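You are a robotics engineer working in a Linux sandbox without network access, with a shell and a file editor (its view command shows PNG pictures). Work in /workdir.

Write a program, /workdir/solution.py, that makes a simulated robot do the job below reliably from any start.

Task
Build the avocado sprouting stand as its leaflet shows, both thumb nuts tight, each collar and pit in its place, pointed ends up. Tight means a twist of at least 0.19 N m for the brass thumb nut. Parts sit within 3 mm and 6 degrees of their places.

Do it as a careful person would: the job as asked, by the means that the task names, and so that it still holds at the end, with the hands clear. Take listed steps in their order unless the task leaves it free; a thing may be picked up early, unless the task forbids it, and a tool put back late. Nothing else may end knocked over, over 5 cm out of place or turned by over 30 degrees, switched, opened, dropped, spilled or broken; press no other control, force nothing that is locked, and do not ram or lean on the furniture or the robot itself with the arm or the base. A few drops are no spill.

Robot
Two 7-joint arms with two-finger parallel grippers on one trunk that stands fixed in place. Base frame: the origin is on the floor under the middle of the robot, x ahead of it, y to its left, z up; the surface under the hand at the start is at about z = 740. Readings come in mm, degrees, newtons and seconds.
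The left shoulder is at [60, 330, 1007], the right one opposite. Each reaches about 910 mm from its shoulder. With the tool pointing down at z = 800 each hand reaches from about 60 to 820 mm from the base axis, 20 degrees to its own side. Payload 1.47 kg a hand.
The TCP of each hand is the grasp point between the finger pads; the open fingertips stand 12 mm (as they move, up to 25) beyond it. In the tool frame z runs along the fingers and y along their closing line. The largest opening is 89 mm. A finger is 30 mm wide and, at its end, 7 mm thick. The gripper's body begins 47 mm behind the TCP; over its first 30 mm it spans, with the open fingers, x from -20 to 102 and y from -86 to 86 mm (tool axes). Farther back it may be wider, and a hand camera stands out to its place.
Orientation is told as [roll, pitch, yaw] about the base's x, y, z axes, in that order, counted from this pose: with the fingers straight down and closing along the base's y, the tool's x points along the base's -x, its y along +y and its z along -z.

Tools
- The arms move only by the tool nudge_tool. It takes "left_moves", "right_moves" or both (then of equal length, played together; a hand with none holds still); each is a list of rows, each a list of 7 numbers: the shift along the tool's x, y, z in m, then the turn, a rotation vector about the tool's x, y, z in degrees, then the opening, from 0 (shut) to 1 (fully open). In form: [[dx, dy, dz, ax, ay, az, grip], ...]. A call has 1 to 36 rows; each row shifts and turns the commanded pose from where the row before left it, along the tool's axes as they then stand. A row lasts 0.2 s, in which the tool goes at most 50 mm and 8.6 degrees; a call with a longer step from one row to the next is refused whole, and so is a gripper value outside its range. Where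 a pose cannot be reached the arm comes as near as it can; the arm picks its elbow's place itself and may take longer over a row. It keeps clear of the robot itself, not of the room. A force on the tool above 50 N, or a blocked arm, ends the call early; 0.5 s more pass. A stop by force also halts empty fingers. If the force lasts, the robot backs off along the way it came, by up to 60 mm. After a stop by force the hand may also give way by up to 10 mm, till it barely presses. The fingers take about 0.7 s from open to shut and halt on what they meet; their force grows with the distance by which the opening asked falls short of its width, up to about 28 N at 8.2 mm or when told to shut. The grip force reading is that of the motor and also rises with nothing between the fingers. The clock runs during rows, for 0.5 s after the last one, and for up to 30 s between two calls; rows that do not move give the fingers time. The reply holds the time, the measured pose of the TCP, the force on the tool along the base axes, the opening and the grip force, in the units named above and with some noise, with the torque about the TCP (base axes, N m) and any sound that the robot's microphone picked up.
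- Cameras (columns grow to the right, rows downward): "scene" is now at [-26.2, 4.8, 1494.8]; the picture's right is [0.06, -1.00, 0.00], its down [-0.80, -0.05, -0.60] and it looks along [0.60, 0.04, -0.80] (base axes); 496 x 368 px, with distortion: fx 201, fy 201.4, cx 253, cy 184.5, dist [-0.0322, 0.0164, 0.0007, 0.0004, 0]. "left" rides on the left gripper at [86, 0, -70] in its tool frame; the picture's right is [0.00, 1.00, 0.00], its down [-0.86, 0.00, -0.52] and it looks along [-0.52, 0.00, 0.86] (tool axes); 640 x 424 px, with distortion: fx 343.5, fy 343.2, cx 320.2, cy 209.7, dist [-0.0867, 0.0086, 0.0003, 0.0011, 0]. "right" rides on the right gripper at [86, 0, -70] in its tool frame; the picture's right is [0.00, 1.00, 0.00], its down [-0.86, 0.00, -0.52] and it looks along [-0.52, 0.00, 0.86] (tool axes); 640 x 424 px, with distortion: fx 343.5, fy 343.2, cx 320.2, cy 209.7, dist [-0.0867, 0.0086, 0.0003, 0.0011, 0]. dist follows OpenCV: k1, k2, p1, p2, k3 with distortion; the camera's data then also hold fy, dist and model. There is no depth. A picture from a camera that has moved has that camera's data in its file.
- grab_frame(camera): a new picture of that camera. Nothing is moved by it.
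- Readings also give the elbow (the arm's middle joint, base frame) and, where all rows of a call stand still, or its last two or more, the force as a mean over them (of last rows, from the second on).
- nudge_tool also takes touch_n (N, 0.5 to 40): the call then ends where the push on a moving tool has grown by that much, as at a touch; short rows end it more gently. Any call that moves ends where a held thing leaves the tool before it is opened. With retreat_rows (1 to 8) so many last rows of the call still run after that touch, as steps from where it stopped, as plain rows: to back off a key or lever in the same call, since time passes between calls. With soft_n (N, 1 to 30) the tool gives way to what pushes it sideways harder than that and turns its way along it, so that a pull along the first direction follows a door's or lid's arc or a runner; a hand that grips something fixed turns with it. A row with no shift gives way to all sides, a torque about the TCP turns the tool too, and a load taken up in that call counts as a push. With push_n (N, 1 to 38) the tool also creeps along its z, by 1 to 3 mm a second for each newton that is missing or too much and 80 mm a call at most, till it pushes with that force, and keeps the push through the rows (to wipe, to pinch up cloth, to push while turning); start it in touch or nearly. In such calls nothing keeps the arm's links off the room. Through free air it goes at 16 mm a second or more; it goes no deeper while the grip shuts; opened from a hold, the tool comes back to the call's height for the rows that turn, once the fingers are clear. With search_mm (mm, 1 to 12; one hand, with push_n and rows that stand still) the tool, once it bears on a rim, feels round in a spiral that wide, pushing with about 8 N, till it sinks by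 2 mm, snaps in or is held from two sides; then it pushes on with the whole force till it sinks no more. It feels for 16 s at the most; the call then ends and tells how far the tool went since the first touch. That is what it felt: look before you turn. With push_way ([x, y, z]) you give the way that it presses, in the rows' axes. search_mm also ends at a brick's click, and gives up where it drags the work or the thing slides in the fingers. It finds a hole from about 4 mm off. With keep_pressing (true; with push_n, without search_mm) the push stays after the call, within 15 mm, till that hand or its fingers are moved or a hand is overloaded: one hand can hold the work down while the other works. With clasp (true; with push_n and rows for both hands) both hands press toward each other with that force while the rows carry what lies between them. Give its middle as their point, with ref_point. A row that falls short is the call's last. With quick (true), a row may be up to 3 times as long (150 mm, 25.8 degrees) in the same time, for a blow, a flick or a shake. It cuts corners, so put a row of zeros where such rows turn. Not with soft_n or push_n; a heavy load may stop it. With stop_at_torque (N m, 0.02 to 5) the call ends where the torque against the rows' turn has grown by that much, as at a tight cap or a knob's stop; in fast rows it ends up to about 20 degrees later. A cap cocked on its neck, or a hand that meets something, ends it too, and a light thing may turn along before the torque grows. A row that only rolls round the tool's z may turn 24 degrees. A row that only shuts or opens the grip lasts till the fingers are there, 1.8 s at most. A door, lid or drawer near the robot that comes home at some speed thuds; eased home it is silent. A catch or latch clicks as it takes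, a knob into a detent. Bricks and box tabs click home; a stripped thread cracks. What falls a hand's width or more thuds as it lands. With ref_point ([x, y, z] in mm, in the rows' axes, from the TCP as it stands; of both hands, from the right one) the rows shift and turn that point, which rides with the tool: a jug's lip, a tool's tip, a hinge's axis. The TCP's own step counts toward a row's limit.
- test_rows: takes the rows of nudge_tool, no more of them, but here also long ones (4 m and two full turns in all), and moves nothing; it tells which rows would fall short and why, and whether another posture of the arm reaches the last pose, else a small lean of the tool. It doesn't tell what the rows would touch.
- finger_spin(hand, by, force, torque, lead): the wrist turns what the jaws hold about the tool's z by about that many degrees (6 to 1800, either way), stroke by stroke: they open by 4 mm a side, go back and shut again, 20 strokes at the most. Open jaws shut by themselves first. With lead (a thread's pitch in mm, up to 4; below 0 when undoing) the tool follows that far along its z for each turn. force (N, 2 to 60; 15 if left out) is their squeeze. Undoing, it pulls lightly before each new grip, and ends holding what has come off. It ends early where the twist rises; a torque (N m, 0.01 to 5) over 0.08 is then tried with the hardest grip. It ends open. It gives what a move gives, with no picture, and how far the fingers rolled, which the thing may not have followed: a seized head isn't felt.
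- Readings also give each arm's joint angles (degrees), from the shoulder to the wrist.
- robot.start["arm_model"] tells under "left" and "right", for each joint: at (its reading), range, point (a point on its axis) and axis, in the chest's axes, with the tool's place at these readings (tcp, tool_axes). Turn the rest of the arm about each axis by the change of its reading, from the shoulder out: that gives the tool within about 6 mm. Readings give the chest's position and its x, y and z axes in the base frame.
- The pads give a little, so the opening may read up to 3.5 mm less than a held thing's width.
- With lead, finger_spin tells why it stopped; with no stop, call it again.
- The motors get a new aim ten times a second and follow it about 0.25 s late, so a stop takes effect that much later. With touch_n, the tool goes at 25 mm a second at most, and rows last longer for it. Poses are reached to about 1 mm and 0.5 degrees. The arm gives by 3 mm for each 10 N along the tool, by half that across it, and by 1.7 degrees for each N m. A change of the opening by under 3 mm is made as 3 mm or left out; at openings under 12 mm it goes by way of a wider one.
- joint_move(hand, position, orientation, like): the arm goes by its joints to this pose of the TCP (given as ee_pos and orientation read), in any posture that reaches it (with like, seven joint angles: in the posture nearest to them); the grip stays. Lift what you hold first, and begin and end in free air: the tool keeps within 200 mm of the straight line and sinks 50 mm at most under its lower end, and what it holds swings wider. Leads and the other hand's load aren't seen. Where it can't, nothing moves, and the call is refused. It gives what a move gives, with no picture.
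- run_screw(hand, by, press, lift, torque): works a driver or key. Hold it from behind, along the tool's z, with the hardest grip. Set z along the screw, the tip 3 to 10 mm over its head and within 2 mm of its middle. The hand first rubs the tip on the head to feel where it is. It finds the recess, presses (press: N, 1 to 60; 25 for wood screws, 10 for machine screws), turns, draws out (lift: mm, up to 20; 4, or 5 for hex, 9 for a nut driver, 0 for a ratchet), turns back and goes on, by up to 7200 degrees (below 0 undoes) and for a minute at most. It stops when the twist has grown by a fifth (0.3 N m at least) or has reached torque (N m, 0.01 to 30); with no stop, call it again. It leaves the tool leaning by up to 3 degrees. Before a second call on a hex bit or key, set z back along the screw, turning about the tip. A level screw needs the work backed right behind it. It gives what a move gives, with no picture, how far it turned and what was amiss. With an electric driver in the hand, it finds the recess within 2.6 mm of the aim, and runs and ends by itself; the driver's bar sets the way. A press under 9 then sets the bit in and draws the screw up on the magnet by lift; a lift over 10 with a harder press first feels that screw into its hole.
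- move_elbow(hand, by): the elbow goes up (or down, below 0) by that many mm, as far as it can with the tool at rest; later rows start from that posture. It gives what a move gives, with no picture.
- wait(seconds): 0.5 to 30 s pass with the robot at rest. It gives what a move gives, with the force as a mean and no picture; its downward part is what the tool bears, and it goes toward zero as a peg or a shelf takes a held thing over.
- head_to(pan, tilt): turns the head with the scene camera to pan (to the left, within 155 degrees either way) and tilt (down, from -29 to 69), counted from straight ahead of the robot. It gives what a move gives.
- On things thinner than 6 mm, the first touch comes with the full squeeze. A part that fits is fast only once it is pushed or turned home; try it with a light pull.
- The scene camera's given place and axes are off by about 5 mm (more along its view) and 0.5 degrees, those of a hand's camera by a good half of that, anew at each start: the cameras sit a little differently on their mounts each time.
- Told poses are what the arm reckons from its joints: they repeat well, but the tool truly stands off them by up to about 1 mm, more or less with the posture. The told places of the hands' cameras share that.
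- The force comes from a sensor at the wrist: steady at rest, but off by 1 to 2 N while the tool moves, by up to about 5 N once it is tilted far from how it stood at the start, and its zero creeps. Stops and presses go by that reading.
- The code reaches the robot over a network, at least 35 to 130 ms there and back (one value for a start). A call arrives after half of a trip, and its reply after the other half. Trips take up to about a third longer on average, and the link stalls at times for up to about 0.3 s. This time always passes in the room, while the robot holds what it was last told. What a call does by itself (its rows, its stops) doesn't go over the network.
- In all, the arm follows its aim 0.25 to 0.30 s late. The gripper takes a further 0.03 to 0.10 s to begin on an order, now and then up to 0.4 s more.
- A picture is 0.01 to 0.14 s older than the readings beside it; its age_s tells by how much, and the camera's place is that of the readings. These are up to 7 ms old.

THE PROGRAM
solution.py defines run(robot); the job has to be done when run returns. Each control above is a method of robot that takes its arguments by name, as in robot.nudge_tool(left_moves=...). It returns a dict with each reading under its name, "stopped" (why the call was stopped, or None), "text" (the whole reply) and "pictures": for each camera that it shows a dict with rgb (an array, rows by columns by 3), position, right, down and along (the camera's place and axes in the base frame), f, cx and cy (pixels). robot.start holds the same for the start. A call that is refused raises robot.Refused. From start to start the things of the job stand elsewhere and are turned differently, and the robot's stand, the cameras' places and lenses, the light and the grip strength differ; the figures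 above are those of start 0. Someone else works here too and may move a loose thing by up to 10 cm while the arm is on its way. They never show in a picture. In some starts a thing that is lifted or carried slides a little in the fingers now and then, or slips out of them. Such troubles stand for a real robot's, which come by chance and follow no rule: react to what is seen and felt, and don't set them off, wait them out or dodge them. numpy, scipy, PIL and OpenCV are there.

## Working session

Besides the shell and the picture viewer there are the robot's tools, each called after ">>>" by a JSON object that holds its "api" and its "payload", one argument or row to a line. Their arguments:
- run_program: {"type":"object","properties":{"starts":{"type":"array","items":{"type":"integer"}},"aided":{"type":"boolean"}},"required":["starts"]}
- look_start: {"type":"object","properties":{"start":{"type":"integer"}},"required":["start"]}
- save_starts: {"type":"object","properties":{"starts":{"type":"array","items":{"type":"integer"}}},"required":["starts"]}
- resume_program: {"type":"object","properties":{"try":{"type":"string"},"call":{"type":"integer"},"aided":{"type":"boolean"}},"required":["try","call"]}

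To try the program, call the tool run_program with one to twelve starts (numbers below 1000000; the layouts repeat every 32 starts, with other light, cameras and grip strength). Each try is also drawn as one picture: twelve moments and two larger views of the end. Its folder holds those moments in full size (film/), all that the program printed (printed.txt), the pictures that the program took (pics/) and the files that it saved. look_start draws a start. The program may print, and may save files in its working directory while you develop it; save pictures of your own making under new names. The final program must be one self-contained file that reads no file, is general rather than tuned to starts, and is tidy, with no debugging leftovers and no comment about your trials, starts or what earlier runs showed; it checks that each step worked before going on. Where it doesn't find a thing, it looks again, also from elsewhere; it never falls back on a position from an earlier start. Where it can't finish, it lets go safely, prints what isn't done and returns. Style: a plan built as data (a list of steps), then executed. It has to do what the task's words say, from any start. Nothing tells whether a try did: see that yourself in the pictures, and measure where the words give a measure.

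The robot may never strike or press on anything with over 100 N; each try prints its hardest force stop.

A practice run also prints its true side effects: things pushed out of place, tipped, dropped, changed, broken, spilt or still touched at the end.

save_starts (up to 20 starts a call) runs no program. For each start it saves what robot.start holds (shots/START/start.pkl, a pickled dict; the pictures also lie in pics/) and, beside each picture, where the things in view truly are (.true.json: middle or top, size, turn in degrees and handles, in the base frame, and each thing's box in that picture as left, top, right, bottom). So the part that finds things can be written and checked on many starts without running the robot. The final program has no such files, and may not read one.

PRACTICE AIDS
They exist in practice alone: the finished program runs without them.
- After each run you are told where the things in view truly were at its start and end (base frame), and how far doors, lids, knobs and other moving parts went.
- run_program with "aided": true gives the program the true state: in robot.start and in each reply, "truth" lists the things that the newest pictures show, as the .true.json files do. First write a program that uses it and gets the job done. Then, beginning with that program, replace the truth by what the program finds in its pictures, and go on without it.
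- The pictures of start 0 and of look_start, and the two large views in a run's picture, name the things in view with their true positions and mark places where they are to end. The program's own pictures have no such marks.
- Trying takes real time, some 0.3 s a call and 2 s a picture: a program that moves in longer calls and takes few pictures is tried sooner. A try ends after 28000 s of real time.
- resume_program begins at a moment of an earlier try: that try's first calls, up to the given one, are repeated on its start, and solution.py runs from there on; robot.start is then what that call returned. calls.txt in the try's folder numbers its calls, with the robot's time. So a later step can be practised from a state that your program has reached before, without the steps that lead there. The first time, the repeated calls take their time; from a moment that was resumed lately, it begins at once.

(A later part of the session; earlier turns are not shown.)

```bash
cd /workdir && cat src/40_finding.py
```

```text
# ---------------------------------------------------------------- finding things

BOARD_YAWS = np.arange(0, 180, 4)
QUARTERS = (1, 1), (-1, -1), (1, -1), (-1, 1)
CLEARLY = 1.65


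def second(pair):
    return pair[1]


def best_of(fits, least):
    """A list with the best pose, if its merit is enough."""
    return [pose for pose, merit in sorted(fits, key=second)[-1:] if merit > least]


class Views:
    """A set of pictures, laid out over a stretch of the table to find things in."""

    CELL = 3.0

    def __init__(self, pictures, xs=(250, 1010), ys=(-600, 660), screens=()):
        self.pictures, self.screens = pictures, screens
        self.masks = [picture.clear.copy() for picture in pictures]
        self.spots = np.stack(np.meshgrid(np.arange(*xs, self.CELL), np.arange(*ys, self.CELL), indexing="ij"), -1)
        self.allowed = np.ones(self.spots.shape[:2], bool)

    def table_top(self):
        """The corners of the table's top: the widest grey stretch in view, with the corners that things cut off from it."""
        total, weight = self.level("table", TABLE)
        labels, _ = ndimage.label(ndimage.binary_opening(total > 0.6 * weight + 0.1, iterations=4))
        sizes = np.bincount(labels[labels > 0], minlength=2)
        if sizes.max() < 1000:
            raise Trouble("the table's top is not in view")
        span = ndimage.find_objects(labels)[sizes.argmax() - 1]
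        return cv2.convexHull(self.spots[span][labels[span] > 0].astype(np.float32))[:, 0]

    def clutter(self):
        """The spots on the table where something stands that has not been hidden as known."""
        total, weight = self.level("table", TABLE)
        return self.spots[ndimage.binary_opening(self.allowed & (weight > 0.9) & (total < 0.3 * weight), iterations=5)]

    def keep_within(self, corners, margin):
        along = unit(np.roll(corners, -1, 0) - corners)
        apart = self.spots[:, :, None] - corners
        self.allowed &= (along[:, 0] * apart[..., 1] - along[:, 1] * apart[..., 0]).min(2) > margin

    def keep_off(self, pose, xs, ys):
        x, y, _ = moved(inverse(pose), np.dstack([self.spots, np.full(self.spots.shape[:2], TABLE)])).transpose(2, 0, 1)
        self.allowed &= (x < xs[0]) | (x > xs[1]) | (y < ys[0]) | (y > ys[1])

    def hide(self, pieces):
        """Leave out what these pieces cover."""
        for picture, mask in zip(self.pictures, self.masks):
            mask[picture.cover(pieces, 2)] = 0

    def level(self, layer, z):
        """A layer's mean over the pictures as if all lay at height z, and where it is seen at all."""
        points = np.dstack([self.spots, np.full(self.spots.shape[:2], z)])
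        total, count = np.zeros((2,) + points.shape[:2], np.float32)
        for picture, mask in zip(self.pictures, self.masks):
            pixels = picture.pixels(points)
            seen = picture.sample(mask, pixels)
            total += seen * picture.sample(picture.layer(layer), pixels)
            count += seen
        weight = np.minimum(count, 2)
        return total / np.maximum(count, 1e-3) * weight, weight

    def fill(self, level, halves, yaw, band):
        """At each spot the layer's mean within a disc or rectangle there, or else in a band around it."""
        halves = np.atleast_1d(halves)
        steps = np.arange(-int(np.linalg.norm(halves + 10) / self.CELL), int(np.linalg.norm(halves + 10) / self.CELL) + 1)
        q = np.abs(np.dstack(np.meshgrid(steps, steps, indexing="ij")) * self.CELL @ rotation((0, 0, yaw))[:2, :2])
        beyond = np.linalg.norm(q, axis=2) - halves[0] if len(halves) == 1 else (q - halves).max(2)
        kernel = ((beyond > 3) & (beyond < 10) if band else beyond < -2).astype(np.float32)
        total, weight = (cv2.filter2D(part, -1, kernel / kernel.sum(), borderType=cv2.BORDER_CONSTANT) for part in level)
        return (total + 0.1 * band) / (weight + 0.2)

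    def guesses(self, layer, slices, foot, count, yaws=(0,)):
        """The likeliest places of a thing with these level cuts that rests at this height, each as (score, pose)."""
        levels = [self.level(layer, foot + z) for z, _ in slices]
        scores = np.array([np.min([self.fill(level, halves, yaw, False) for level, (_, halves) in zip(levels, slices)], 0)
                           - self.fill(levels[-1], slices[-1][1], yaw, True) for yaw in yaws])
        best, turn = scores.max(0) * self.allowed, scores.argmax(0)
        found = []
        while len(found) < count and best.max() > 0.15:
            at = np.unravel_index(best.argmax(), best.shape)
            found.append((float(best[at]), flat(*self.spots[at], foot, yaws[turn[at]])))
            best[np.linalg.norm(self.spots - self.spots[at], axis=2) < max(1.6 * np.min(slices[0][1]), 0.5 * np.max(slices[0][1]))] = 0
        return found

    def mean(self, layer, points):
        """A layer's mean at each point over the pictures that show it."""
        pixels = [picture.pixels(points) for picture in self.pictures]
        seen = np.array([p.sample(mask, at) for p, mask, at in zip(self.pictures, self.masks, pixels)])
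        values = np.array([p.sample(p.layer(layer), at) for p, at in zip(self.pictures, pixels)])
        return (seen * values).sum(0) / (seen.sum(0) + 0.2)

    def unscreened(self, edge_sets, picture, pose):
        """A thing's edges, but for those that other things screen from the camera."""
        points = moved(pose, np.vstack([edges.points for edges in edge_sets]))
        sight = (points + np.arange(8, 260, 5.0)[:, None, None] * unit(picture.eye - points)).reshape(-1, 3)
        x, y, z = np.ascontiguousarray(sight.T)
        free = np.ones(len(sight), bool)
        for thing in self.screens:
            for solid, (low, high) in zip(thing.kind.solids, thing.bounds()):
                near = (x > low[0] - 2) & (x < high[0] + 2) & (y > low[1] - 2) & (y < high[1] + 2) & (z < high[2] + 2)
                if near.any():
                    free[near] &= solid.distances(sight[near], thing.pose) > 2
        free = free.reshape(-1, max(len(points), 1)).all(0)[:len(points)]
        ends = np.cumsum([len(edges.points) for edges in edge_sets])
        return [edges.where(keep) for edges, keep in zip(edge_sets, np.split(free, ends))]

    def fitting(self, kind, edges_of, pose, spread):
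        """A fit of a thing near a pose, in the nearest pictures that show it; spread is in the robot's axes."""
        middle = moved(pose, (0, 0, kind.middle))

        def place(x):
            trial = frame(middle) @ offset(x) @ frame(-middle) @ pose
            return trial if kind.sides else frame(trial[:3, 3], swing(pose[:3, 2], trial[:3, 2]) @ pose[:3, :3])

        showing = [i for i, p in enumerate(self.pictures) if p.sample(p.clear, p.pixels(moved(pose, kind.cloud))).mean() > 0.1]
        showing = sorted(showing or [0], key=lambda i: np.linalg.norm(self.pictures[i].eye - middle))[:5]
        return Fit([self.pictures[i] for i in showing], lambda picture, at: self.unscreened(edges_of(picture, at), picture, at),
                   place, spread, [self.masks[i] for i in showing])

    def fit(self, kind, pose, spread=(10, 10, 0.3, 0.01, 0.01, 10), reaches=(8, 4, 2)):
        """Fit a thing's outline near a pose. Gives the pose and the share of edges that agree."""
        fit = self.fitting(kind, kind.outline, pose, spread).follow(reaches)
        return fit.pose, fit.agreement

    def measure(self, kind, pose, spread):
        """Like fit, but finely, by all of the thing's edges."""
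        fit = self.fitting(kind, kind.all_edges, pose, spread).pin_down()
        return fit.pose, fit.agreement

    def study(self, kind, pose, spread):
        """First fit, then measure. Gives the pose and its merit, which is high if the thing is there."""
        rough, by_colour = self.fit(kind, pose, spread, (12, 6, 3, 2))
        pose, by_edges = self.measure(kind, rough if by_colour > 0.3 else pose, np.minimum(spread, 1.5))
        return pose, by_edges + (by_colour if by_colour > 0.12 else 0.0)

    def as_supposed(self, kind, pose):
        """Study a thing with its height and lean as supposed, unless it clearly looks otherwise."""
        tight, free = (self.study(kind, kind.settled(pose), spread) for spread in ((3, 3, 0.02, 0.02, 0.02, 4), (5, 5, 6, 8, 8, 8)))
        return free if free[1] > tight[1] + 0.1 and np.vstack(kind.shape(free[0]))[:, 2].min() > TABLE - 3 else tight

    def find(self, kind, foot=TABLE, count=1, yaws=(0,), least=0.24, **fitting):
        """The poses of up to so many upright things of a kind, as far as their outlines bear them out."""
        fits = []
        for score, guess in self.guesses(kind.layer, kind.slices, foot, count + 3, yaws):
            turns = (0, 30, 60) if kind.sides == 4 else (0,)
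            pose, agreement = max((self.fit(kind, guess @ flat(0, 0, 0, yaw), **fitting) for yaw in turns), key=second)
            fits.append((pose, score * math.sqrt(agreement)))
        found = []
        for pose, merit in sorted(fits, key=second, reverse=True):
            if merit > least and all(gap(pose, other) > kind.width - 4 for other in found):
                found.append(pose)
        return found[:count]

    def stake_hole(self, kind, pose, quarters=QUARTERS):
        """The quarter of a board in which its stake hole shows, as the signs of x and y."""

        def contrast(signs):
            spot = np.multiply(signs, STAKE_SPOT)
            hole, around = (self.mean("dark", moved(pose, ring(radius, kind.height, spot, 12))) for radius in (2, 6.5))
            return np.abs(hole - np.median(around)).mean()

        return max(quarters, key=contrast)

    def facing(self, kind, pose, quarters=QUARTERS[:2]):
        """A board's pose, turned end for end if its stake hole lies toward the other end."""
        return pose if self.stake_hole(kind, pose, quarters)[0] > 0 else pose @ flat(0, 0, 0, 180)

    def find_leaflet(self):
        return self.find(LEAFLET, yaws=np.arange(-110, -69, 2), spread=(30, 30, 0.3, 0.01, 0.01, 10), reaches=(24, 12, 6, 3), least=0.1)

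    def leaflets_beside(self, pose):
        """The leaflets of other kits that stand in a row with this one, as far as their near edges show."""
        found, along = [], np.arange(260.0, 800.0, 5)
        for side in (-1, 1):
            points = np.stack(np.meshgrid(side * along, [0.0], np.arange(20.0, 100.0, 10), indexing="ij"), -1)[:, 0]
            paper = ndimage.minimum_filter1d(self.mean("paper", moved(pose @ LEAFLET_FACE, points)).mean(1), 9)
            if paper.max() > 0.4:
                found.append(pose @ frame((side * (along[np.argmax(paper > 0.4)] - 30 + 210), 0, 0)))
        return found

    def find_base(self):
        return [self.facing(BASE, pose) for pose in self.find(BASE, yaws=BOARD_YAWS, spread=(10, 10, 1, 0.01, 0.01, 10))]

    def find_rail(self):
        """The rail may lie aslant on other things."""
        fits = [self.fit(RAIL, guess @ frame(turn=rotation((roll, 0, 0))), (10, 10, 10, 10, 10, 10), (12, 6, 3, 2))
                for _, guess in self.guesses(RAIL.layer, RAIL.slices, TABLE + 10, 2, BOARD_YAWS) for roll in (0, -20, 20)]
        return [self.facing(RAIL, pose) for pose in best_of(fits, 0.4)]

    def find_rack(self):
        """The rack is told by the pits and the stake that stand in it."""
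        pits = self.find(PITS["bare"], TABLE + RACK_SEATS["bare"][2], 3)
        guesses = [flat(*pit[:2, 3], TABLE, heading(other[:3, 3] - pit[:3, 3])) @ frame((-RACK_SEATS["bare"][0], 0, 0))
                   for pit in pits for other in pits if 50 < gap(pit, other) < 70]
        fits = [self.fit(RACK, guess) for guess in guesses]
        for _, guess in () if best_of(fits, 0.3) else self.guesses(RACK.layer, RACK.slices, TABLE, 3, BOARD_YAWS):
            pose, agreement = self.fit(RACK, guess, reaches=(16, 8, 4, 2))
            ways = pose, pose @ flat(0, 0, 0, 180)
            fits.append((max(ways, key=lambda way: self.fit(STAKE, way @ frame(RACK_SEATS["stake"]))[1]), agreement))
        return best_of(fits, 0.3)

    def lying_poses(self, kind, foot=TABLE):
        """Where a part may be lying on its side, each as (pose, merit); a pit's shoot and root tell which way it points."""
        pit = kind.layer == "pit"
        halves = 16 if pit else (np.ptp(kind.pieces[0][0][:, 2]) / 2, max(kind.width / 2, 4.5))
        fits = []
        for score, guess in self.guesses(kind.layer, [(kind.width / 2, halves)], foot, 3, (0,) if pit else BOARD_YAWS):
            yaws = range(0, 360, 45) if pit else (0, 180)
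            if len(kind.solids) > 3:
                belly = moved(guess, (0, 0, PIT_BELLY))
                root, stem = (np.linspace(*np.sort(solid.corners[[0, -1], 2]), 12)[2:, None] - PIT_BELLY for solid in kind.solids[3:5])
                yaws = [max(range(0, 360, 3), key=lambda yaw: 2 * self.mean("stem", belly + stem * compass(yaw)).sum()
                            + self.mean("root", belly + root * compass(yaw)).sum())]
            pose, agreement = max((self.fit(kind, guess @ flat(0, 0, 0, yaw) @ kind.rest(1), (10, 10, 3, 8, 8, 8)) for yaw in yaws), key=second)
            fits.append((pose, score * agreement))
        return fits

    def which_way(self, kind, pose):
        """How much better a part's ends look at this pose than they would if it were reversed."""
        ends = moved(pose, [ring(2, z, count=6) for z in (0, kind.height)])
        if kind is NUT:
            up = [(picture.eye - ends[0, 0]) @ pose[:3, 2] > 0 for picture in self.pictures]
            holes = [np.mean(p.sample(p.layer("black"), p.pixels(ends[int(top)]))) for p, top in zip(self.pictures, up)]
            return float(np.mean([(0.3 - hole) * (1 if top else -1) for hole, top in zip(holes, up)]))
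        return self.open_end(pose) if kind is VASE else 0.0

    def open_end(self, pose):
        """How much a vase's mouth looks paler and its foot as dark as its middle, where one sees through one wall and two."""
        votes, disc = [], np.vstack([ring(radius, 0, count=12) for radius in (4, 9, 14)])
        for picture, mask in zip(self.pictures, self.masks):
            for z, sign in ((0, 1), (VASE_HEIGHT, -1)):
                pixels = picture.pixels(moved(pose, [disc + z * UP, disc + VASE_HEIGHT / 2 * UP]))
                end, middle = np.median(picture.sample(picture.layer("tint"), pixels), axis=1)
                slant = abs(unit(picture.eye - moved(pose, z * UP)) @ pose[:3, 2])
                if 0.38 < slant < 0.88 and picture.sample(mask, pixels).min() > 0.5 and min(end, middle) > 0.055:
                    votes.append(sign * np.clip(end / middle - 0.85, -0.15, 0.15))
        return float(sum(votes))

    def resting_poses(self, kind, foot):
        """How a part may have come to rest on a level."""
        if kind is RAIL:
            return self.find_rail() if foot == TABLE else []
        return best_of(self.lying_poses(kind, foot), 0.1) + (self.find(kind, foot, least=0.15) if kind.stands or kind is POST else [])

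    def leaning_stake(self, base):
        """The stake as it may lean in the rail's hole with its tip on the base, as (pose, merit)."""
        depth = RAIL_TOP - RAIL_THICKNESS / 2 - BASE_HEIGHT
        hole = base @ frame((*STAKE_SPOT, BASE_HEIGHT + depth))
        poses = [hole @ flat(0, 0, 0, yaw) @ frame(turn=rotation((0, 10, 0))) @ frame((0, 0, -depth - 1)) for yaw in range(0, 360, 30)]
        return max((self.study(STAKE, pose, (1, 1, 0.3, 8, 8, 8)) for pose in poses), key=second)

    def tumbled(self, kind, pose):
        """The pose that fits a pit best if it is turned every way about its belly."""
        belly = frame(moved(pose, (0, 0, PIT_BELLY)))
        ways = [flat(0, 0, 0, yaw) @ frame(turn=rotation((0, lean, 0))) for lean in (30, 70, 110, 150) for yaw in range(0, 360, 60)]
        return max((self.fit(kind, belly @ way @ frame((0, 0, -PIT_BELLY)), (3, 3, 3, 12, 12, 12)) for way in ways), key=second)[0]

    def likeliest(self, kind, poses):
        """The pose near one of these, or near its reverse, that the pictures bear out best, with its merit."""
        fits = [(np.eye(4), 0.0)]
        for pose in poses:
            ways = [pose] if kind is RAIL or tilt(pose) < 45 < kind.height else [pose, kind.reversed(pose)]
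            if len(ways) == 2 and tilt(pose) < 45:
                ways[1] = shifted(ways[1], (kind.height - 2 * kind.middle) * UP)
            ways = [self.study(kind, way, (3, 3, 0.3, 0.3, 0.3, 4)) for way in ways]
            fits.append(self.as_supposed(kind, max(ways, key=lambda way: way[1] + self.which_way(kind, way[0]))[0]))
        pose, merit = max(fits, key=second)
        if kind.layer == "pit" and 0.6 < merit < CLEARLY:
            fits.append(self.as_supposed(kind, self.tumbled(kind, pose)))
        if kind.height < 30 and merit > 0.6 and kind is not RAIL and abs(wrap(tilt(pose), 90)) > 2:
            ways = [self.study(kind, way, (2, 2, 2, 3, 3, 3)) for way in (pose, kind.reversed(pose))]
            return max(ways, key=lambda way: way[1] + self.which_way(kind, way[0]))
        return max(fits, key=second)
```

```bash
cd /workdir && cat src/75_looking.py src/80_building.py
```

```text
# ---------------------------------------------------------------- getting about and looking

SIDE_VIEWS = (-110, 110)


class Lookout:
    """Moves the hands over the table and keeps the scene up to date with their cameras."""

    def __init__(self, robot, places):
        self.link = Link(robot)
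        self.hands = [Hand(self.link, "left", 1), Hand(self.link, "right", -1)]
        self.scene = Scene(places)
        self.planner = Planner(self.scene, self.hands)
        self.stand_just_found = False
        self.shifts = itertools.cycle(((-40, 60), (40, -50), (0, 0), (-90, -40), (20, 110)))

    def lose(self, part, why):
        if part is self.scene.base:
            part.doubtful = True
        else:
            self.scene.forget(part)
        return Trouble(why)

    def check_grip(self, hand, stopped=None):
        if hand.part and (hand.opening < hand.asked + 2.5 or "left the tool" in (stopped or "")):
            part, hand.part, hand.way_out = hand.part, None, UP
            part.pose = hand.pose @ hand.hold
            raise self.lose(part, "the part slipped out of the fingers")

    def loosen_up(self, hand):
        """Give an arm a roomy posture again. A wrist that is bent to its end gets free by turning the tool upright."""
        for _ in range(3):
            hand.play(self.planner.route(hand, hand.rest))
            if hand.pose[2, 3] > hand.rest[2, 3] - 20:
                break
            hand.move(frame(hand.aim[:3, 3] + 30 * UP, tool_turn(tool_angles(hand.aim[:3, :3])[0], 0)))
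        hand.reset()

    def travel(self, hand, goal):
        if hand.cramped() and not hand.part:
            self.loosen_up(hand)
        stopped = hand.play(self.planner.route(hand, goal))
        self.check_grip(hand, stopped)
        miss = as_six(inverse(goal) @ hand.pose)
        if stopped or np.linalg.norm(miss[:3]) > 6 or np.linalg.norm(miss[3:]) > 3:
            hand.strained = True
            raise Trouble(f"the {hand.name} hand did not get to its pose ({stopped or 'out of reach'})")

    def park(self, hand):
        if gap(hand.aim, hand.parking) > 20:
            self.travel(hand, hand.parking)

    def go(self, hand, goal):
        """Take a hand to a pose by a free way, with the other hand out of it."""
        self.park(self.hands[hand is self.hands[0]])
        self.travel(hand, goal)

    def look_from(self, hand, tool):
        """A picture from this pose, or from as near as the arm and the things around allow."""
        hand.asked = FULL_OPENING
        tool = hand.within_reach(tool, 20)
        while min(self.scene.clearance(moved(tool, gripper_cloud(round(FULL_OPENING)))), self.scene.headroom(hand.forearm(tool))) < 18:
            tool = hand.within_reach(shifted(tool, 10 * UP), 20)
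        self.go(hand, tool)
        return hand.picture()

    def look_around(self, hand, point, twists, pitch=0.0):
        """Pictures from several sides, with the fingers over a point."""
        ahead = heading(point - hand.shoulder) + 180
        twists = sorted(twists, reverse=hand.twist(hand.aim) > 0)
        return [self.look_from(hand, frame(point, tool_turn(ahead + twist, pitch))) for twist in twists]

    def nearer_hand(self, point):
        """The hand that is nearer to a point; one that is out of its parking place counts as a little nearer."""
        return min(self.hands, key=lambda hand: np.linalg.norm(point - hand.shoulder) - 40 * (gap(hand.aim, hand.parking) > 20))

    def look_over(self, part):
        """Pictures of a part from above and from several sides."""
        cloud = moved(part.pose, part.kind.cloud)
        point = np.r_[cloud[:, :2].mean(0), cloud[:, 2].max() + 60]
        return self.look_around(self.nearer_hand(point), point, (-100, 0, 100))

    def look_aslant(self, pit):
        """Pictures of a seated pit from its sides, which show how it leans. The fingers stay above any leaves."""
        point = moved(pit.pose, (0, 0, PIT_BELLY)) + (135 if pit.kind is PITS["leafy"] else 50) * UP
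        return self.look_around(self.nearer_hand(point), point, SIDE_VIEWS, -20)

    def overview(self, shift=(0, 0)):
        """Pictures straight down on the whole table."""
        turn = tool_turn(180, 31)
        return [self.look_from(hand, frame((x + shift[0], (y + shift[1]) * hand.side, 1150) - turn @ CAMERA_SEAT, turn))
                for hand in self.hands for x, y in ((450, 330), (740, 330), (690, 50), (450, 50))]

    def find_base(self):
        """Look over the table, from other places each time, till the stand's base shows. Gives its pose and the pictures."""
        for shift in ((0, 0), *itertools.islice(self.shifts, 3)):
            pictures = self.overview(shift)
            for pose in self.scene.chart(pictures).find_base():
                return flat(*pose[:2, 3], TABLE, heading(pose[:, 0])), pictures
        raise Trouble("the stand's base is not in sight")

    def survey(self):
        """Find the stand's base, calibrate the cameras on it and find the parts."""
        for hand in self.hands:
            hand.set_opening(FULL_OPENING)
            hand.reset()
        base, pictures = self.find_base()
        around = [picture for hand in self.hands[::-1]
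                  for picture in self.look_around(hand, np.r_[base[:2, 3], 985], (-135, -45, 45, 135))]
        base, agreement = calibrate(around + pictures[2:4] + pictures[6:8], [hand.mount for hand in self.hands], base)
        if agreement < 0.5:
            raise Trouble("the cameras' views of the base do not agree")
        for hand in self.hands:
            hand.aim = hand.pose
        for picture in pictures:
            picture.recalibrated()
        self.scene.base = self.scene.add(BASE, Views(pictures + around).facing(BASE, base))
        self.scene.take_stock(pictures + around)

    def look_for(self, kind):
        """The loose things of a kind. If any part is missing, the table is looked over again, then the spot where it was lost."""
        mirages = []
        for part in list(self.scene.things):
            if part.doubtful and not part.lost and not self.examine(part):
                self.scene.forget(part)
        for _ in range(4):
            for part in self.scene.take_stock(self.overview(next(self.shifts)), mirages) if self.scene.incomplete(kind) else ():
                if not self.examine(part):
                    self.scene.things.remove(part)
                    mirages.append(part)
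            while self.scene.shadows:
                shadow = self.scene.shadows.pop()
                if self.scene.missing(shadow.kind) and not self.examine(self.scene.add(shadow.kind, shadow.pose, doubtful=True)):
                    self.scene.things.pop()
            if self.scene.loose(kind):
                return self.scene.loose(kind)
        raise Trouble("the part is nowhere in sight")

    def examine(self, part):
        """Find out from close by how a part lies that may have fallen or rolled. Gives whether it is there."""
        for _ in range(2):
            before, pictures = part.pose, self.look_over(part)
            pose, merit = self.scene.search(self.scene.views(pictures, part), part.kind, before)
            if merit < part.kind.seen:
                return False
            part.pose = pose
            if gap(pose, before) < 50:
                break
        if part.kind is RAIL:
            views = self.scene.views(pictures, part)
            part.pose = views.facing(RAIL, part.pose, QUARTERS)
            part.overturned = views.stake_hole(RAIL, part.pose) != QUARTERS[0]
        part.doubtful = False
        return True

    def look_at(self, hand, part):
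        """Measure a loose part from where the hand is. Gives how far it is from where it was thought to be, or None if unseen."""
        kind, picture = self.scene.kind_of(part), hand.picture()
        leeway = 0.02 if kind is not RAIL and tilt(part.pose) < 2 else 1.5 if kind is RAIL or kind.layer == "pit" else 0.4
        pose, merit = self.scene.views([picture], part).study(kind, part.pose, (6, 6, leeway, leeway, leeway, 4))
        if merit < kind.glimpsed:
            return None
        shift = float(np.linalg.norm(moved(pose, (0, 0, kind.middle)) - moved(part.pose, (0, 0, kind.middle))))
        if shift > 5 or not picture.flat:
            self.scene.carry(part, pose)
        return shift

    def measure_stand(self, pictures):
        """Take a new measure of the stand. Gives whether the pictures show it near where it was."""
        base = self.scene.base
        pose, agreement = self.scene.views(pictures, base).measure(self.scene.kind_of(base), base.pose, (2, 2, 0.01, 0.01, 0.01, 0.8))
        if agreement > 0.5 and (gap(pose, base.pose) > 5 or not pictures[0].flat):
            self.scene.carry(base, pose)
        return agreement > 0.5 or agreement > 0.3 and gap(pose, base.pose) < 1.5

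    def check_stand(self, picture):
        if not self.measure_stand([picture]) and not self.stand_just_found:
            self.scene.base.doubtful = True
            raise Trouble("the stand is not where it was")

    def find_stand(self):
        """Look for the stand after it has been shifted."""
        base = self.scene.base
        if not self.measure_stand(self.look_over(base)):
            pose, _ = self.find_base()
            self.scene.carry(base, max((pose, pose @ flat(0, 0, 0, 180)), key=lambda trial: trial[:3, 0] @ base.pose[:3, 0]))
            if not self.measure_stand(self.look_over(base)):
                raise Trouble("the stand is not in sight")
        base.doubtful, self.stand_just_found = False, True

    def measure_collar(self, pit_place, pictures):
        """The seat that a pit's collar offers, as the pictures show it."""
        collar = min((thing for thing in self.scene.things if thing.kind in COLLARS.values()),
                     key=lambda thing: gap(thing.pose, self.scene.base.pose @ pit_place))
        upright = flat(*collar.pose[:2, 3], TABLE + COLLAR_Z)
        pose, agreement = self.scene.views(pictures, collar).measure(collar.kind, upright, (1.5, 1.5, 0.02, 0.02, 0.02, 1))
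        if agreement > 0.4:
            depth = unit(pictures[0].pose[:3, 2] * (1, 1, 0)) * pictures[0].flat
            collar.pose = shifted(pose, depth * (depth @ (upright - pose)[:3, 3]))
        return frame((*collar.pose[:2, 3], TABLE + PIT_Z), self.scene.base.pose[:3, :3])

    def sits_right(self, part, pictures, lean):
        """Whether the pictures show a built-in part in its place. Its pose is noted if they show it at all."""
        self.measure_stand(pictures)
        views, middle = self.scene.views(pictures, part), (0, 0, part.kind.middle)
        goal = self.measure_collar(part.goal, pictures) if part.kind.layer == "pit" else self.scene.base.pose @ part.goal
        supposed = frame(goal[:3, 3], swing(part.pose[:3, 2], UP) @ part.pose[:3, :3])
        if part.kind.layer == "pit":
            pose, merit = views.study(part.kind, supposed, (1, 1, 1, 8, 8, 8))
        else:
            pose, merit = views.as_supposed(part.kind, supposed)
        if merit < part.kind.seen or part.kind is RAIL and views.stake_hole(RAIL, pose) != QUARTERS[0]:
            return False
        part.pose = pose
        return np.linalg.norm(moved(pose, middle) - moved(goal, middle)) < 3 and tilt(pose) < lean

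    def confirm(self, part, lean, hand=None):
        """Make sure that a part sits in its place, at first from where a hand is; if it doesn't, it counts as loose again."""
        pit = part.kind.layer == "pit"
        if hand and not pit and self.sits_right(part, [hand.picture()], lean):
            return
        if self.sits_right(part, self.look_aslant(part) if pit else self.look_over(part), lean):
            return
        part.goal, part.doubtful = None, not pit or gap(part.pose, self.scene.base.pose @ part.goal) > 3 or tilt(part.pose) < lean
        raise Trouble("the part does not sit right")
# ---------------------------------------------------------------- handling

# Squeeze (N) and twist (N m) of each spin. Weak fingers slip on a nut, so later spins ask for less, but always for more than tight.
NUT_SPINS = ((25, 0.24), (25, 0.24), (15, 0.24), (15, 0.22), (15, 0.21), (15, 0.205))


def next_peck(misses):
    """Where a hole most likely is that was expected at the origin and was not hit at these spots."""
    spots = np.dstack(np.meshgrid(*[np.arange(-5, 5.1, 0.25)] * 2))
    chance = (1 + np.sum(spots ** 2, 2) / 3) ** -2.5
    for miss in misses:
        chance *= 1 - 0.85 * np.exp(-(np.linalg.norm(spots - miss, axis=2) / 0.85) ** 4)
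    return spots.reshape(-1, 2)[ndimage.gaussian_filter(chance, 2.5).argmax()]


class Builder(Lookout):
    """Carries out the steps with both hands."""

    step = ""

    # ---- taking up

    def approach(self, move):
        """Take the hand close to a thing and see that it is still there."""
        hand, part, stance = move.hand, move.part, move.pick
        hand.asked = stance.opening
        self.go(hand, hand.within_reach(shifted(stance.tool, 55 * stance.way), 3))
        shift = self.look_at(hand, part)
        if shift is None:
            raise self.lose(part, "the part is not where it was seen")
        if shift > 8:
            raise Trouble("the part has shifted")

    def grasp(self, move):
        """Look at a thing from close by and close the fingers on it."""
        hand, part, stance, grip = move.hand, move.part, move.pick, move.grip
        self.approach(move)
        in_collar = part.kind.layer == "pit" and part.pose[2, 3] > TABLE + COLLAR_Z
        tool = shifted(part.pose @ flat(0, 0, 0, stance.turn) @ grip.tool, RIM_ROOM * in_collar * UP)
        hand.way_out = stance.way
        hand.move(shifted(tool, 40 * stance.way))
        if hand.move(tool, touch_n=6) and hand.pose[2, 3] > tool[2, 3] + 2 or np.linalg.norm((hand.pose - tool)[:3, 3]) > 5:
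            raise self.lose(part, "the hand met something on the way down")
        if (self.look_at(hand, part) or 0) > 4:
            raise Trouble("the part has shifted")
        if not self.close_on(hand, part):
            raise self.lose(part, "the fingers did not close on the part")

    def close_on(self, hand, part):
        """Close the fingers on a thing. Gives whether they have got it; if not, they open again."""
        before, opening, width = hand.pose, hand.asked, self.scene.kind_of(part).width
        hand.set_opening(width - 10)
        if -5 < hand.opening - width < 3 and gap(hand.pose, before) <= 3:
            return True
        hand.set_opening(opening)
        return False

    def take(self, move):
        """Grip a part and see how it lies between the pads."""
        hand, part, stance, grip = move.hand, move.part, move.pick, move.grip
        self.grasp(move)
        pad = hand.pad()
        slip = inverse(pad) @ inverse(hand.pose) @ part.pose @ flat(0, 0, 0, stance.turn) @ grip.tool @ pad
        free = float(part.kind.layer == "pit")
        hand.part, hand.way_out = part, None
        hand.hold = pad @ offset(as_six(slip) * (1, 0, 1, free, 1, free)) @ inverse(pad) @ inverse(grip.tool)
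< truncated lines 292-347 >
...((picture.eye - pose[:3, 3]) * (1, 1, 0))
        along, across = np.arange(-30, 24, 0.25), np.arange(-6, 6.1, 0.25)
        pixels = picture.pixels(pose[:3, 3] + along[:, None, None] * ahead + across[:, None] * np.cross(ahead, UP))
        straw = picture.sample(picture.layer("straw"), pixels, -1.0)
        stretches = ndimage.find_objects(ndimage.label(straw[:, len(across) // 2] > 0.13)[0])
        length, end = max(((rows.stop - rows.start, rows.stop) for rows, in stretches), default=(0, 0))
        if length > 20 and end < len(along) and straw[end - 20:end + 8].min() > -0.5:
            middle = round(np.average(np.arange(len(across)), weights=np.maximum(straw[end - 14] - 0.12, 0)))
            tip = picture.on_level(pixels[end - 8, middle], pose[2, 3] if height is None else height)
            top = moved(pose, (0, 0, (pad - pose[:3, 3]) @ pose[:3, 2]))
            hand.hold = inverse(picture.tool) @ frame(tip, swing(pose[:3, 2], top - tip) @ pose[:3, :3])

    # ---- setting down

    def hover(self, hand, pose, aside=0.0):
        """Carry the held part over a pose, or so far in front of that, and see how it is held by now. Gives the picture."""
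        rise = max(self.planner.rise(hand.part, pose), 20) + aside / 5
        self.go(hand, shifted(pose @ inverse(hand.hold), (-aside, 0, rise)))
        picture = hand.picture()
        if hand.part.kind is not STAKE:
            self.watch_hold(hand, picture)
        return picture

    def lower(self, hand, seat, depth, push, slack=2.5):
        """Lower the held part to its seat and peck about on each rim that it meets. Gives whether it got there."""
        aim, height, misses, pivot = seat, depth, [], None
        for _ in range(16):
            tool = aim @ inverse(hand.hold)
            above = shifted(tool, (height + 4) * UP)
            corner = shifted(hand.aim, (above[2, 3] - hand.aim[2, 3]) * UP) if misses else shifted(above, (hand.aim[2, 3] - above[2, 3]) * UP)
            self.check_grip(hand, hand.play(hand.line(hand.aim, corner, 20.0) + hand.line(corner, above, 20.0)))
            self.check_grip(hand, hand.move(shifted(tool, -6 * UP), 2.0, touch_n=push))
            part = hand.pose @ hand.hold
            before, height = height, part[2, 3] - seat[2, 3]
            if height < slack:
                return True
            if height < before - 12 and hand.part.kind in (VASE, STAKE):
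                misses, pivot = [], moved(part, (0, 0, depth - height - RAIL_THICKNESS / 2))
                if hand.part.kind is VASE:
                    pivot[:2] = (pivot[:2] + seat[:2, 3]) / 2
            if hand.part.kind is STAKE and -2.5 < part[2, 3] - TABLE - RAIL_TOP < 12:
                self.sight_tip(hand, hand.picture(), TABLE + RAIL_TOP)
                part, height = hand.pose @ hand.hold, depth
            misses.append(part[:2, 3] - seat[:2, 3])
            aim = shifted(seat, (*next_peck(misses), 0))
            if pivot is not None:
                aim[:3, :3] = swing(seat[:3, 2], pivot - aim[:3, 3] - height * UP) @ seat[:3, :3]
        return False

    def poise(self, hand, seat):
        """Bring the held pit just over its seat, so exactly that it will not roll as it drops in. Gives whether it got there."""
        tool = shifted(seat, PIT_DROP * UP) @ inverse(hand.hold)
        hand.move(shifted(tool, (hand.aim[2, 3] - tool[2, 3]) * UP))
        free = hand.force[2]
        touched = hand.move(shifted(tool, 5 * UP), 4.0, touch_n=4)
        self.check_grip(hand, touched)
        for attempt in range(0 if touched else 12):
            self.check_grip(hand, hand.play([shifted(tool, 5 * UP), shifted(tool, 2 * UP), tool]))
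            miss = gap(hand.pose @ hand.hold @ frame((0, 0, PIT_BELLY)), seat)
            if miss < 0.22 + 0.035 * attempt or hand.force[2] > free + 5:
                return miss < 1.5
        return False

    def let_go(self, hand, opening, way):
        part, hand.part = hand.part, None
        part.pose = hand.pose @ hand.hold
        hand.set_opening(opening)
        hand.way_out = way
        self.withdraw(hand)

    def withdraw(self, hand):
        if hand.way_out is not None:
            hand.move(hand.within_reach(shifted(hand.aim, 55 * hand.way_out), 3), 20.0)
            hand.way_out = None

    def set_down(self, hand, pose, stance):
        """Put the held part on the table, or back where it came from."""
        part = hand.part
        self.hover(hand, pose)
        depth = self.planner.rise(part, pose) + TURNING_ROOM
        self.lower(hand, shifted(pose, -TURNING_ROOM * UP), depth, 3, slack=TURNING_ROOM + 8)
        self.let_go(hand, stance.opening, stance.way)
        part.pose = frame((*part.pose[:2, 3], pose[2, 3]), pose[:3, :3])
        part.doubtful = max(tilt(pose), tilt(hand.origin[0])) > 2 or not part.kind.stands

    def tighten(self, hand):
        """Run the held nut down its stud till the twist rises, and let go of it."""
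        wrist, nut, tight = hand.joints[6], hand.part, False
        nut.pose, hand.part, hand.way_out, hand.asked = hand.pose @ hand.hold, None, UP, 50
        for force, torque in NUT_SPINS:
            stopped = self.link.call("finger_spin", hand=hand.name, by=1800, force=force, torque=torque, lead=1.0)["stopped"]
            if stopped and "slip" not in stopped:
                tight = "torque asked for" in stopped
                break
        hand.aim = hand.pose
        hand.set_opening(50)
        self.withdraw(hand)
        back = (hand.joints[6] - wrist) * hand.side
        hand.play([hand.aim @ flat(0, 0, 0, back * share) for share in (0.25, 0.5, 0.75, 1)])
        if not tight:
            nut.doubtful = self.scene.base.doubtful = True
            raise Trouble("the nut does not get tight")

    def bring_in(self, move, place):
        """Bring the held part into its place."""
        hand = move.hand

        def seat():
            return self.scene.base.pose @ place.goal @ flat(0, 0, place.thread, move.place.turn)

        for _ in range(3):
            self.pull_out(hand)
            picture = self.hover(hand, seat(), 75.0 * (place.kind in (RAIL, VASE)))
            self.check_stand(picture)
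            if place.kind is STAKE:
                self.sight_tip(hand, picture)
            if place.kind.layer == "pit":
                if self.poise(hand, self.measure_collar(place.goal, [picture]) @ flat(0, 0, 0, move.place.turn)):
                    return
            elif self.lower(hand, seat(), place.depth, place.push, place.slack):
                return
        raise Trouble("the part does not go into its place")

    def put_in(self, move, place):
        """Put a part in its place, let go of it and see that it sits right. A nut may be on its stud already."""
        hand, part = move.hand, move.part
        if move.fetch:
            self.take_over(move)
        else:
            self.take(move)
        seat = self.scene.base.pose @ place.goal
        if not (place.thread and gap(part.pose, seat) < 3 and part.pose[2, 3] < seat[2, 3] + place.thread + 1):
            self.bring_in(move, place)
        if place.thread:
            self.tighten(hand)
        else:
            self.let_go(hand, move.place.opening, move.place.way)
        part.goal, self.stand_just_found = place.goal, False
        self.confirm(part, place.lean, hand)

    def slide(self, move):
        """Grip a board and slide it over the table. What lay against it may roll."""
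        hand, board = move.hand, move.part
        step, lying = (move.goal - board.pose)[:3, 3], self.scene.neighbours([board.pose @ frame((x, 0, 0)) for x in (-90, 0, 90)], board)
        self.grasp(move)
        start = hand.pose
        hand.move(shifted(hand.aim, step), 4.0, touch_n=15)
        step = (hand.pose - start)[:3, 3] * (1, 1, 0)
        self.scene.carry(board, shifted(board.pose, step))
        self.scene.slid[board.kind] += step
        for part in lying:
            part.doubtful |= tilt(part.pose) > 45
        hand.set_opening(move.place.opening)
        hand.way_out = move.place.way
        self.withdraw(hand)
        if self.look_at(hand, board) is None:
            raise self.lose(board, "the board is not where it was slid to")

    def rake(self, move):
        """Lay the shut fingers lightly on a part and draw it over the table."""
        hand, part, stance = move.hand, move.part, move.pick
        middle, step = moved(part.pose, (0, 0, part.kind.middle)), (move.goal - part.pose)[:3, 3]
        self.approach(move)
        tool = shifted(stance.tool, (moved(part.pose, (0, 0, part.kind.middle)) - middle) * (1, 1, 0))
        hand.way_out, part.doubtful = stance.way, True
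        if hand.move(hand.within_reach(shifted(tool, RAKE_ROOM * UP), 3), touch_n=6):
            raise Trouble("the hand met something on the way down")
        hand.move(hand.within_reach(shifted(tool, -3 * UP), 3), 1.5, touch_n=4)
        hand.move(shifted(hand.aim, -2.5 * UP))
        hand.move(shifted(hand.aim, step), 4.0, touch_n=14)
        part.pose, hand.way_out = move.goal, UP
        self.withdraw(hand)

    def put_aside(self, move):
        """Carry out a move that does not end in a place of the stand."""
        if move.grip in RAKES:
            return self.rake(move)
        if not move.part.movable:
            return self.slide(move)
        self.take(move)
        self.pull_out(move.hand)
        self.set_down(move.hand, move.goal @ flat(0, 0, 0, move.place.turn), move.place)

    def pull_out(self, hand):
        """Lift the held part till it is free; a tall one that leans in a hole comes out along its axis."""
        pose = hand.pose @ hand.hold
        way = pose[:3, 2] if tilt(pose) < 30 and hand.part.kind.height > 60 else UP
        self.check_grip(hand, hand.move(shifted(hand.aim, self.planner.rise(hand.part, pose) * way), 12.0))

    def recover(self):
        """Get the hands free; a part that one of them still holds goes back to where it came from."""
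        for hand in self.hands:
            for by_way_of_parking in (False, True):
                with contextlib.suppress(Trouble):
                    if hand.part:
                        self.pull_out(hand)
                        if by_way_of_parking:
                            self.park(hand)
                        self.set_down(hand, *hand.origin)
            if hand.part:
                hand.move(shifted(hand.aim, (TABLE - moved(hand.pose @ hand.hold, hand.part.kind.cloud)[:, 2].min() - 5) * UP), touch_n=3)
                hand.part.doubtful = True
                self.let_go(hand, hand.origin[1].opening, hand.origin[1].way)
            self.withdraw(hand)

    # ---- whole steps

    def persist(self, attempt):
        """Repeat an attempt till it tells that the step is done; after each trouble the hands are freed first."""
        troubles = []
        for _ in range(30):
            try:
                if self.scene.base.doubtful:
                    self.find_stand()
                if attempt():
                    return
            except MISHAPS as trouble:
                print(f"Trouble with {self.step}: {trouble}.")
                troubles.append(str(trouble))
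                self.recover()
                if troubles.count(troubles[-1]) > 7:
                    break
        raise Trouble(troubles[-1] if troubles else "the part is never free to be put in")

    def make_room(self):
        """Put aside the parts that the growing stand would hem in."""

        def attempt():
            self.look_for(self.scene.places[0].kind)
            move = self.planner.room_making(self.scene.places)
            if move:
                self.put_aside(move)
            return not move

        self.persist(attempt)

    def build_in(self, place):
        """Get a part of the right kind into a place, in as many moves as that takes."""

        def attempt():
            if self.scene.occupant(place):
                self.confirm(self.scene.occupant(place), place.lean)
                return True
            parts = self.look_for(place.kind)
            move = self.planner.next_move(parts, self.scene.base.pose @ place.goal, place.kind is NUT)
            if not move:
                for part in parts + self.scene.neighbours([part.pose for part in parts], None)[:len(parts) + 2]:
                    part.doubtful = True
                raise Trouble("no hand can get at the part")
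            if move.final:
                self.put_in(move, place)
            else:
                self.put_aside(move)
            return move.final

        self.persist(attempt)

    def press_home(self, place):
        """Press on a nut with the shut fingers and feel that it is down: a part that jams in the rail may draw it up with its posts."""

        def attempt():
            move = self.planner.pressing(self.scene.occupant(place), self.scene.base.pose @ place.goal)
            if not move:
                raise Trouble("no hand can get at the nut")
            hand, stance = move.hand, move.pick
            hand.asked = 0.0
            self.go(hand, shifted(stance.tool, 40 * stance.way))
            self.check_stand(hand.picture())
            tool = self.scene.base.pose @ place.goal @ flat(0, 0, 0, stance.turn) @ move.grip.tool
            hand.way_out = stance.way
            hand.move(shifted(tool, 12 * UP))
            hand.move(shifted(tool, -10 * UP), 2.0, touch_n=12)
            if abs(hand.pose[2, 3] - tool[2, 3]) > 3:
                raise Trouble("the posts are not down in the base")
            self.withdraw(hand)
            return True

        self.persist(attempt)

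    def put_back(self):
        """Slide the rack and the posts' holder back if they had to go far."""

        def attempt():
            for kind in (RACK, HOLDER):
                if self.scene.astray(kind) > 3:
                    board = self.look_for(kind)[0]
                    move = self.planner.shove(board, lambda limit: 0.0, self.planner.misplacement(board))
                    if not move:
                        raise Trouble("a board cannot be slid back")
                    self.slide(move)
                    return False
            return True

        self.persist(attempt)

    def check_all(self, places):
        """Look at these places once more. If a part has to be put in again, the others are checked anew after it."""
        pending = list(places)
        for _ in range(6 * len(places)):
            place = pending.pop(0)
            try:
                self.confirm(self.scene.occupant(place), place.lean + 0.7)
            except Trouble:
                self.build_in(place)
                pending = [other for other in places if other is not place]
            if not pending:
                return
        raise Trouble("the parts keep shifting each other")

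    def clear_off(self):
        self.recover()
        for hand in self.hands:
            self.park(hand)
```

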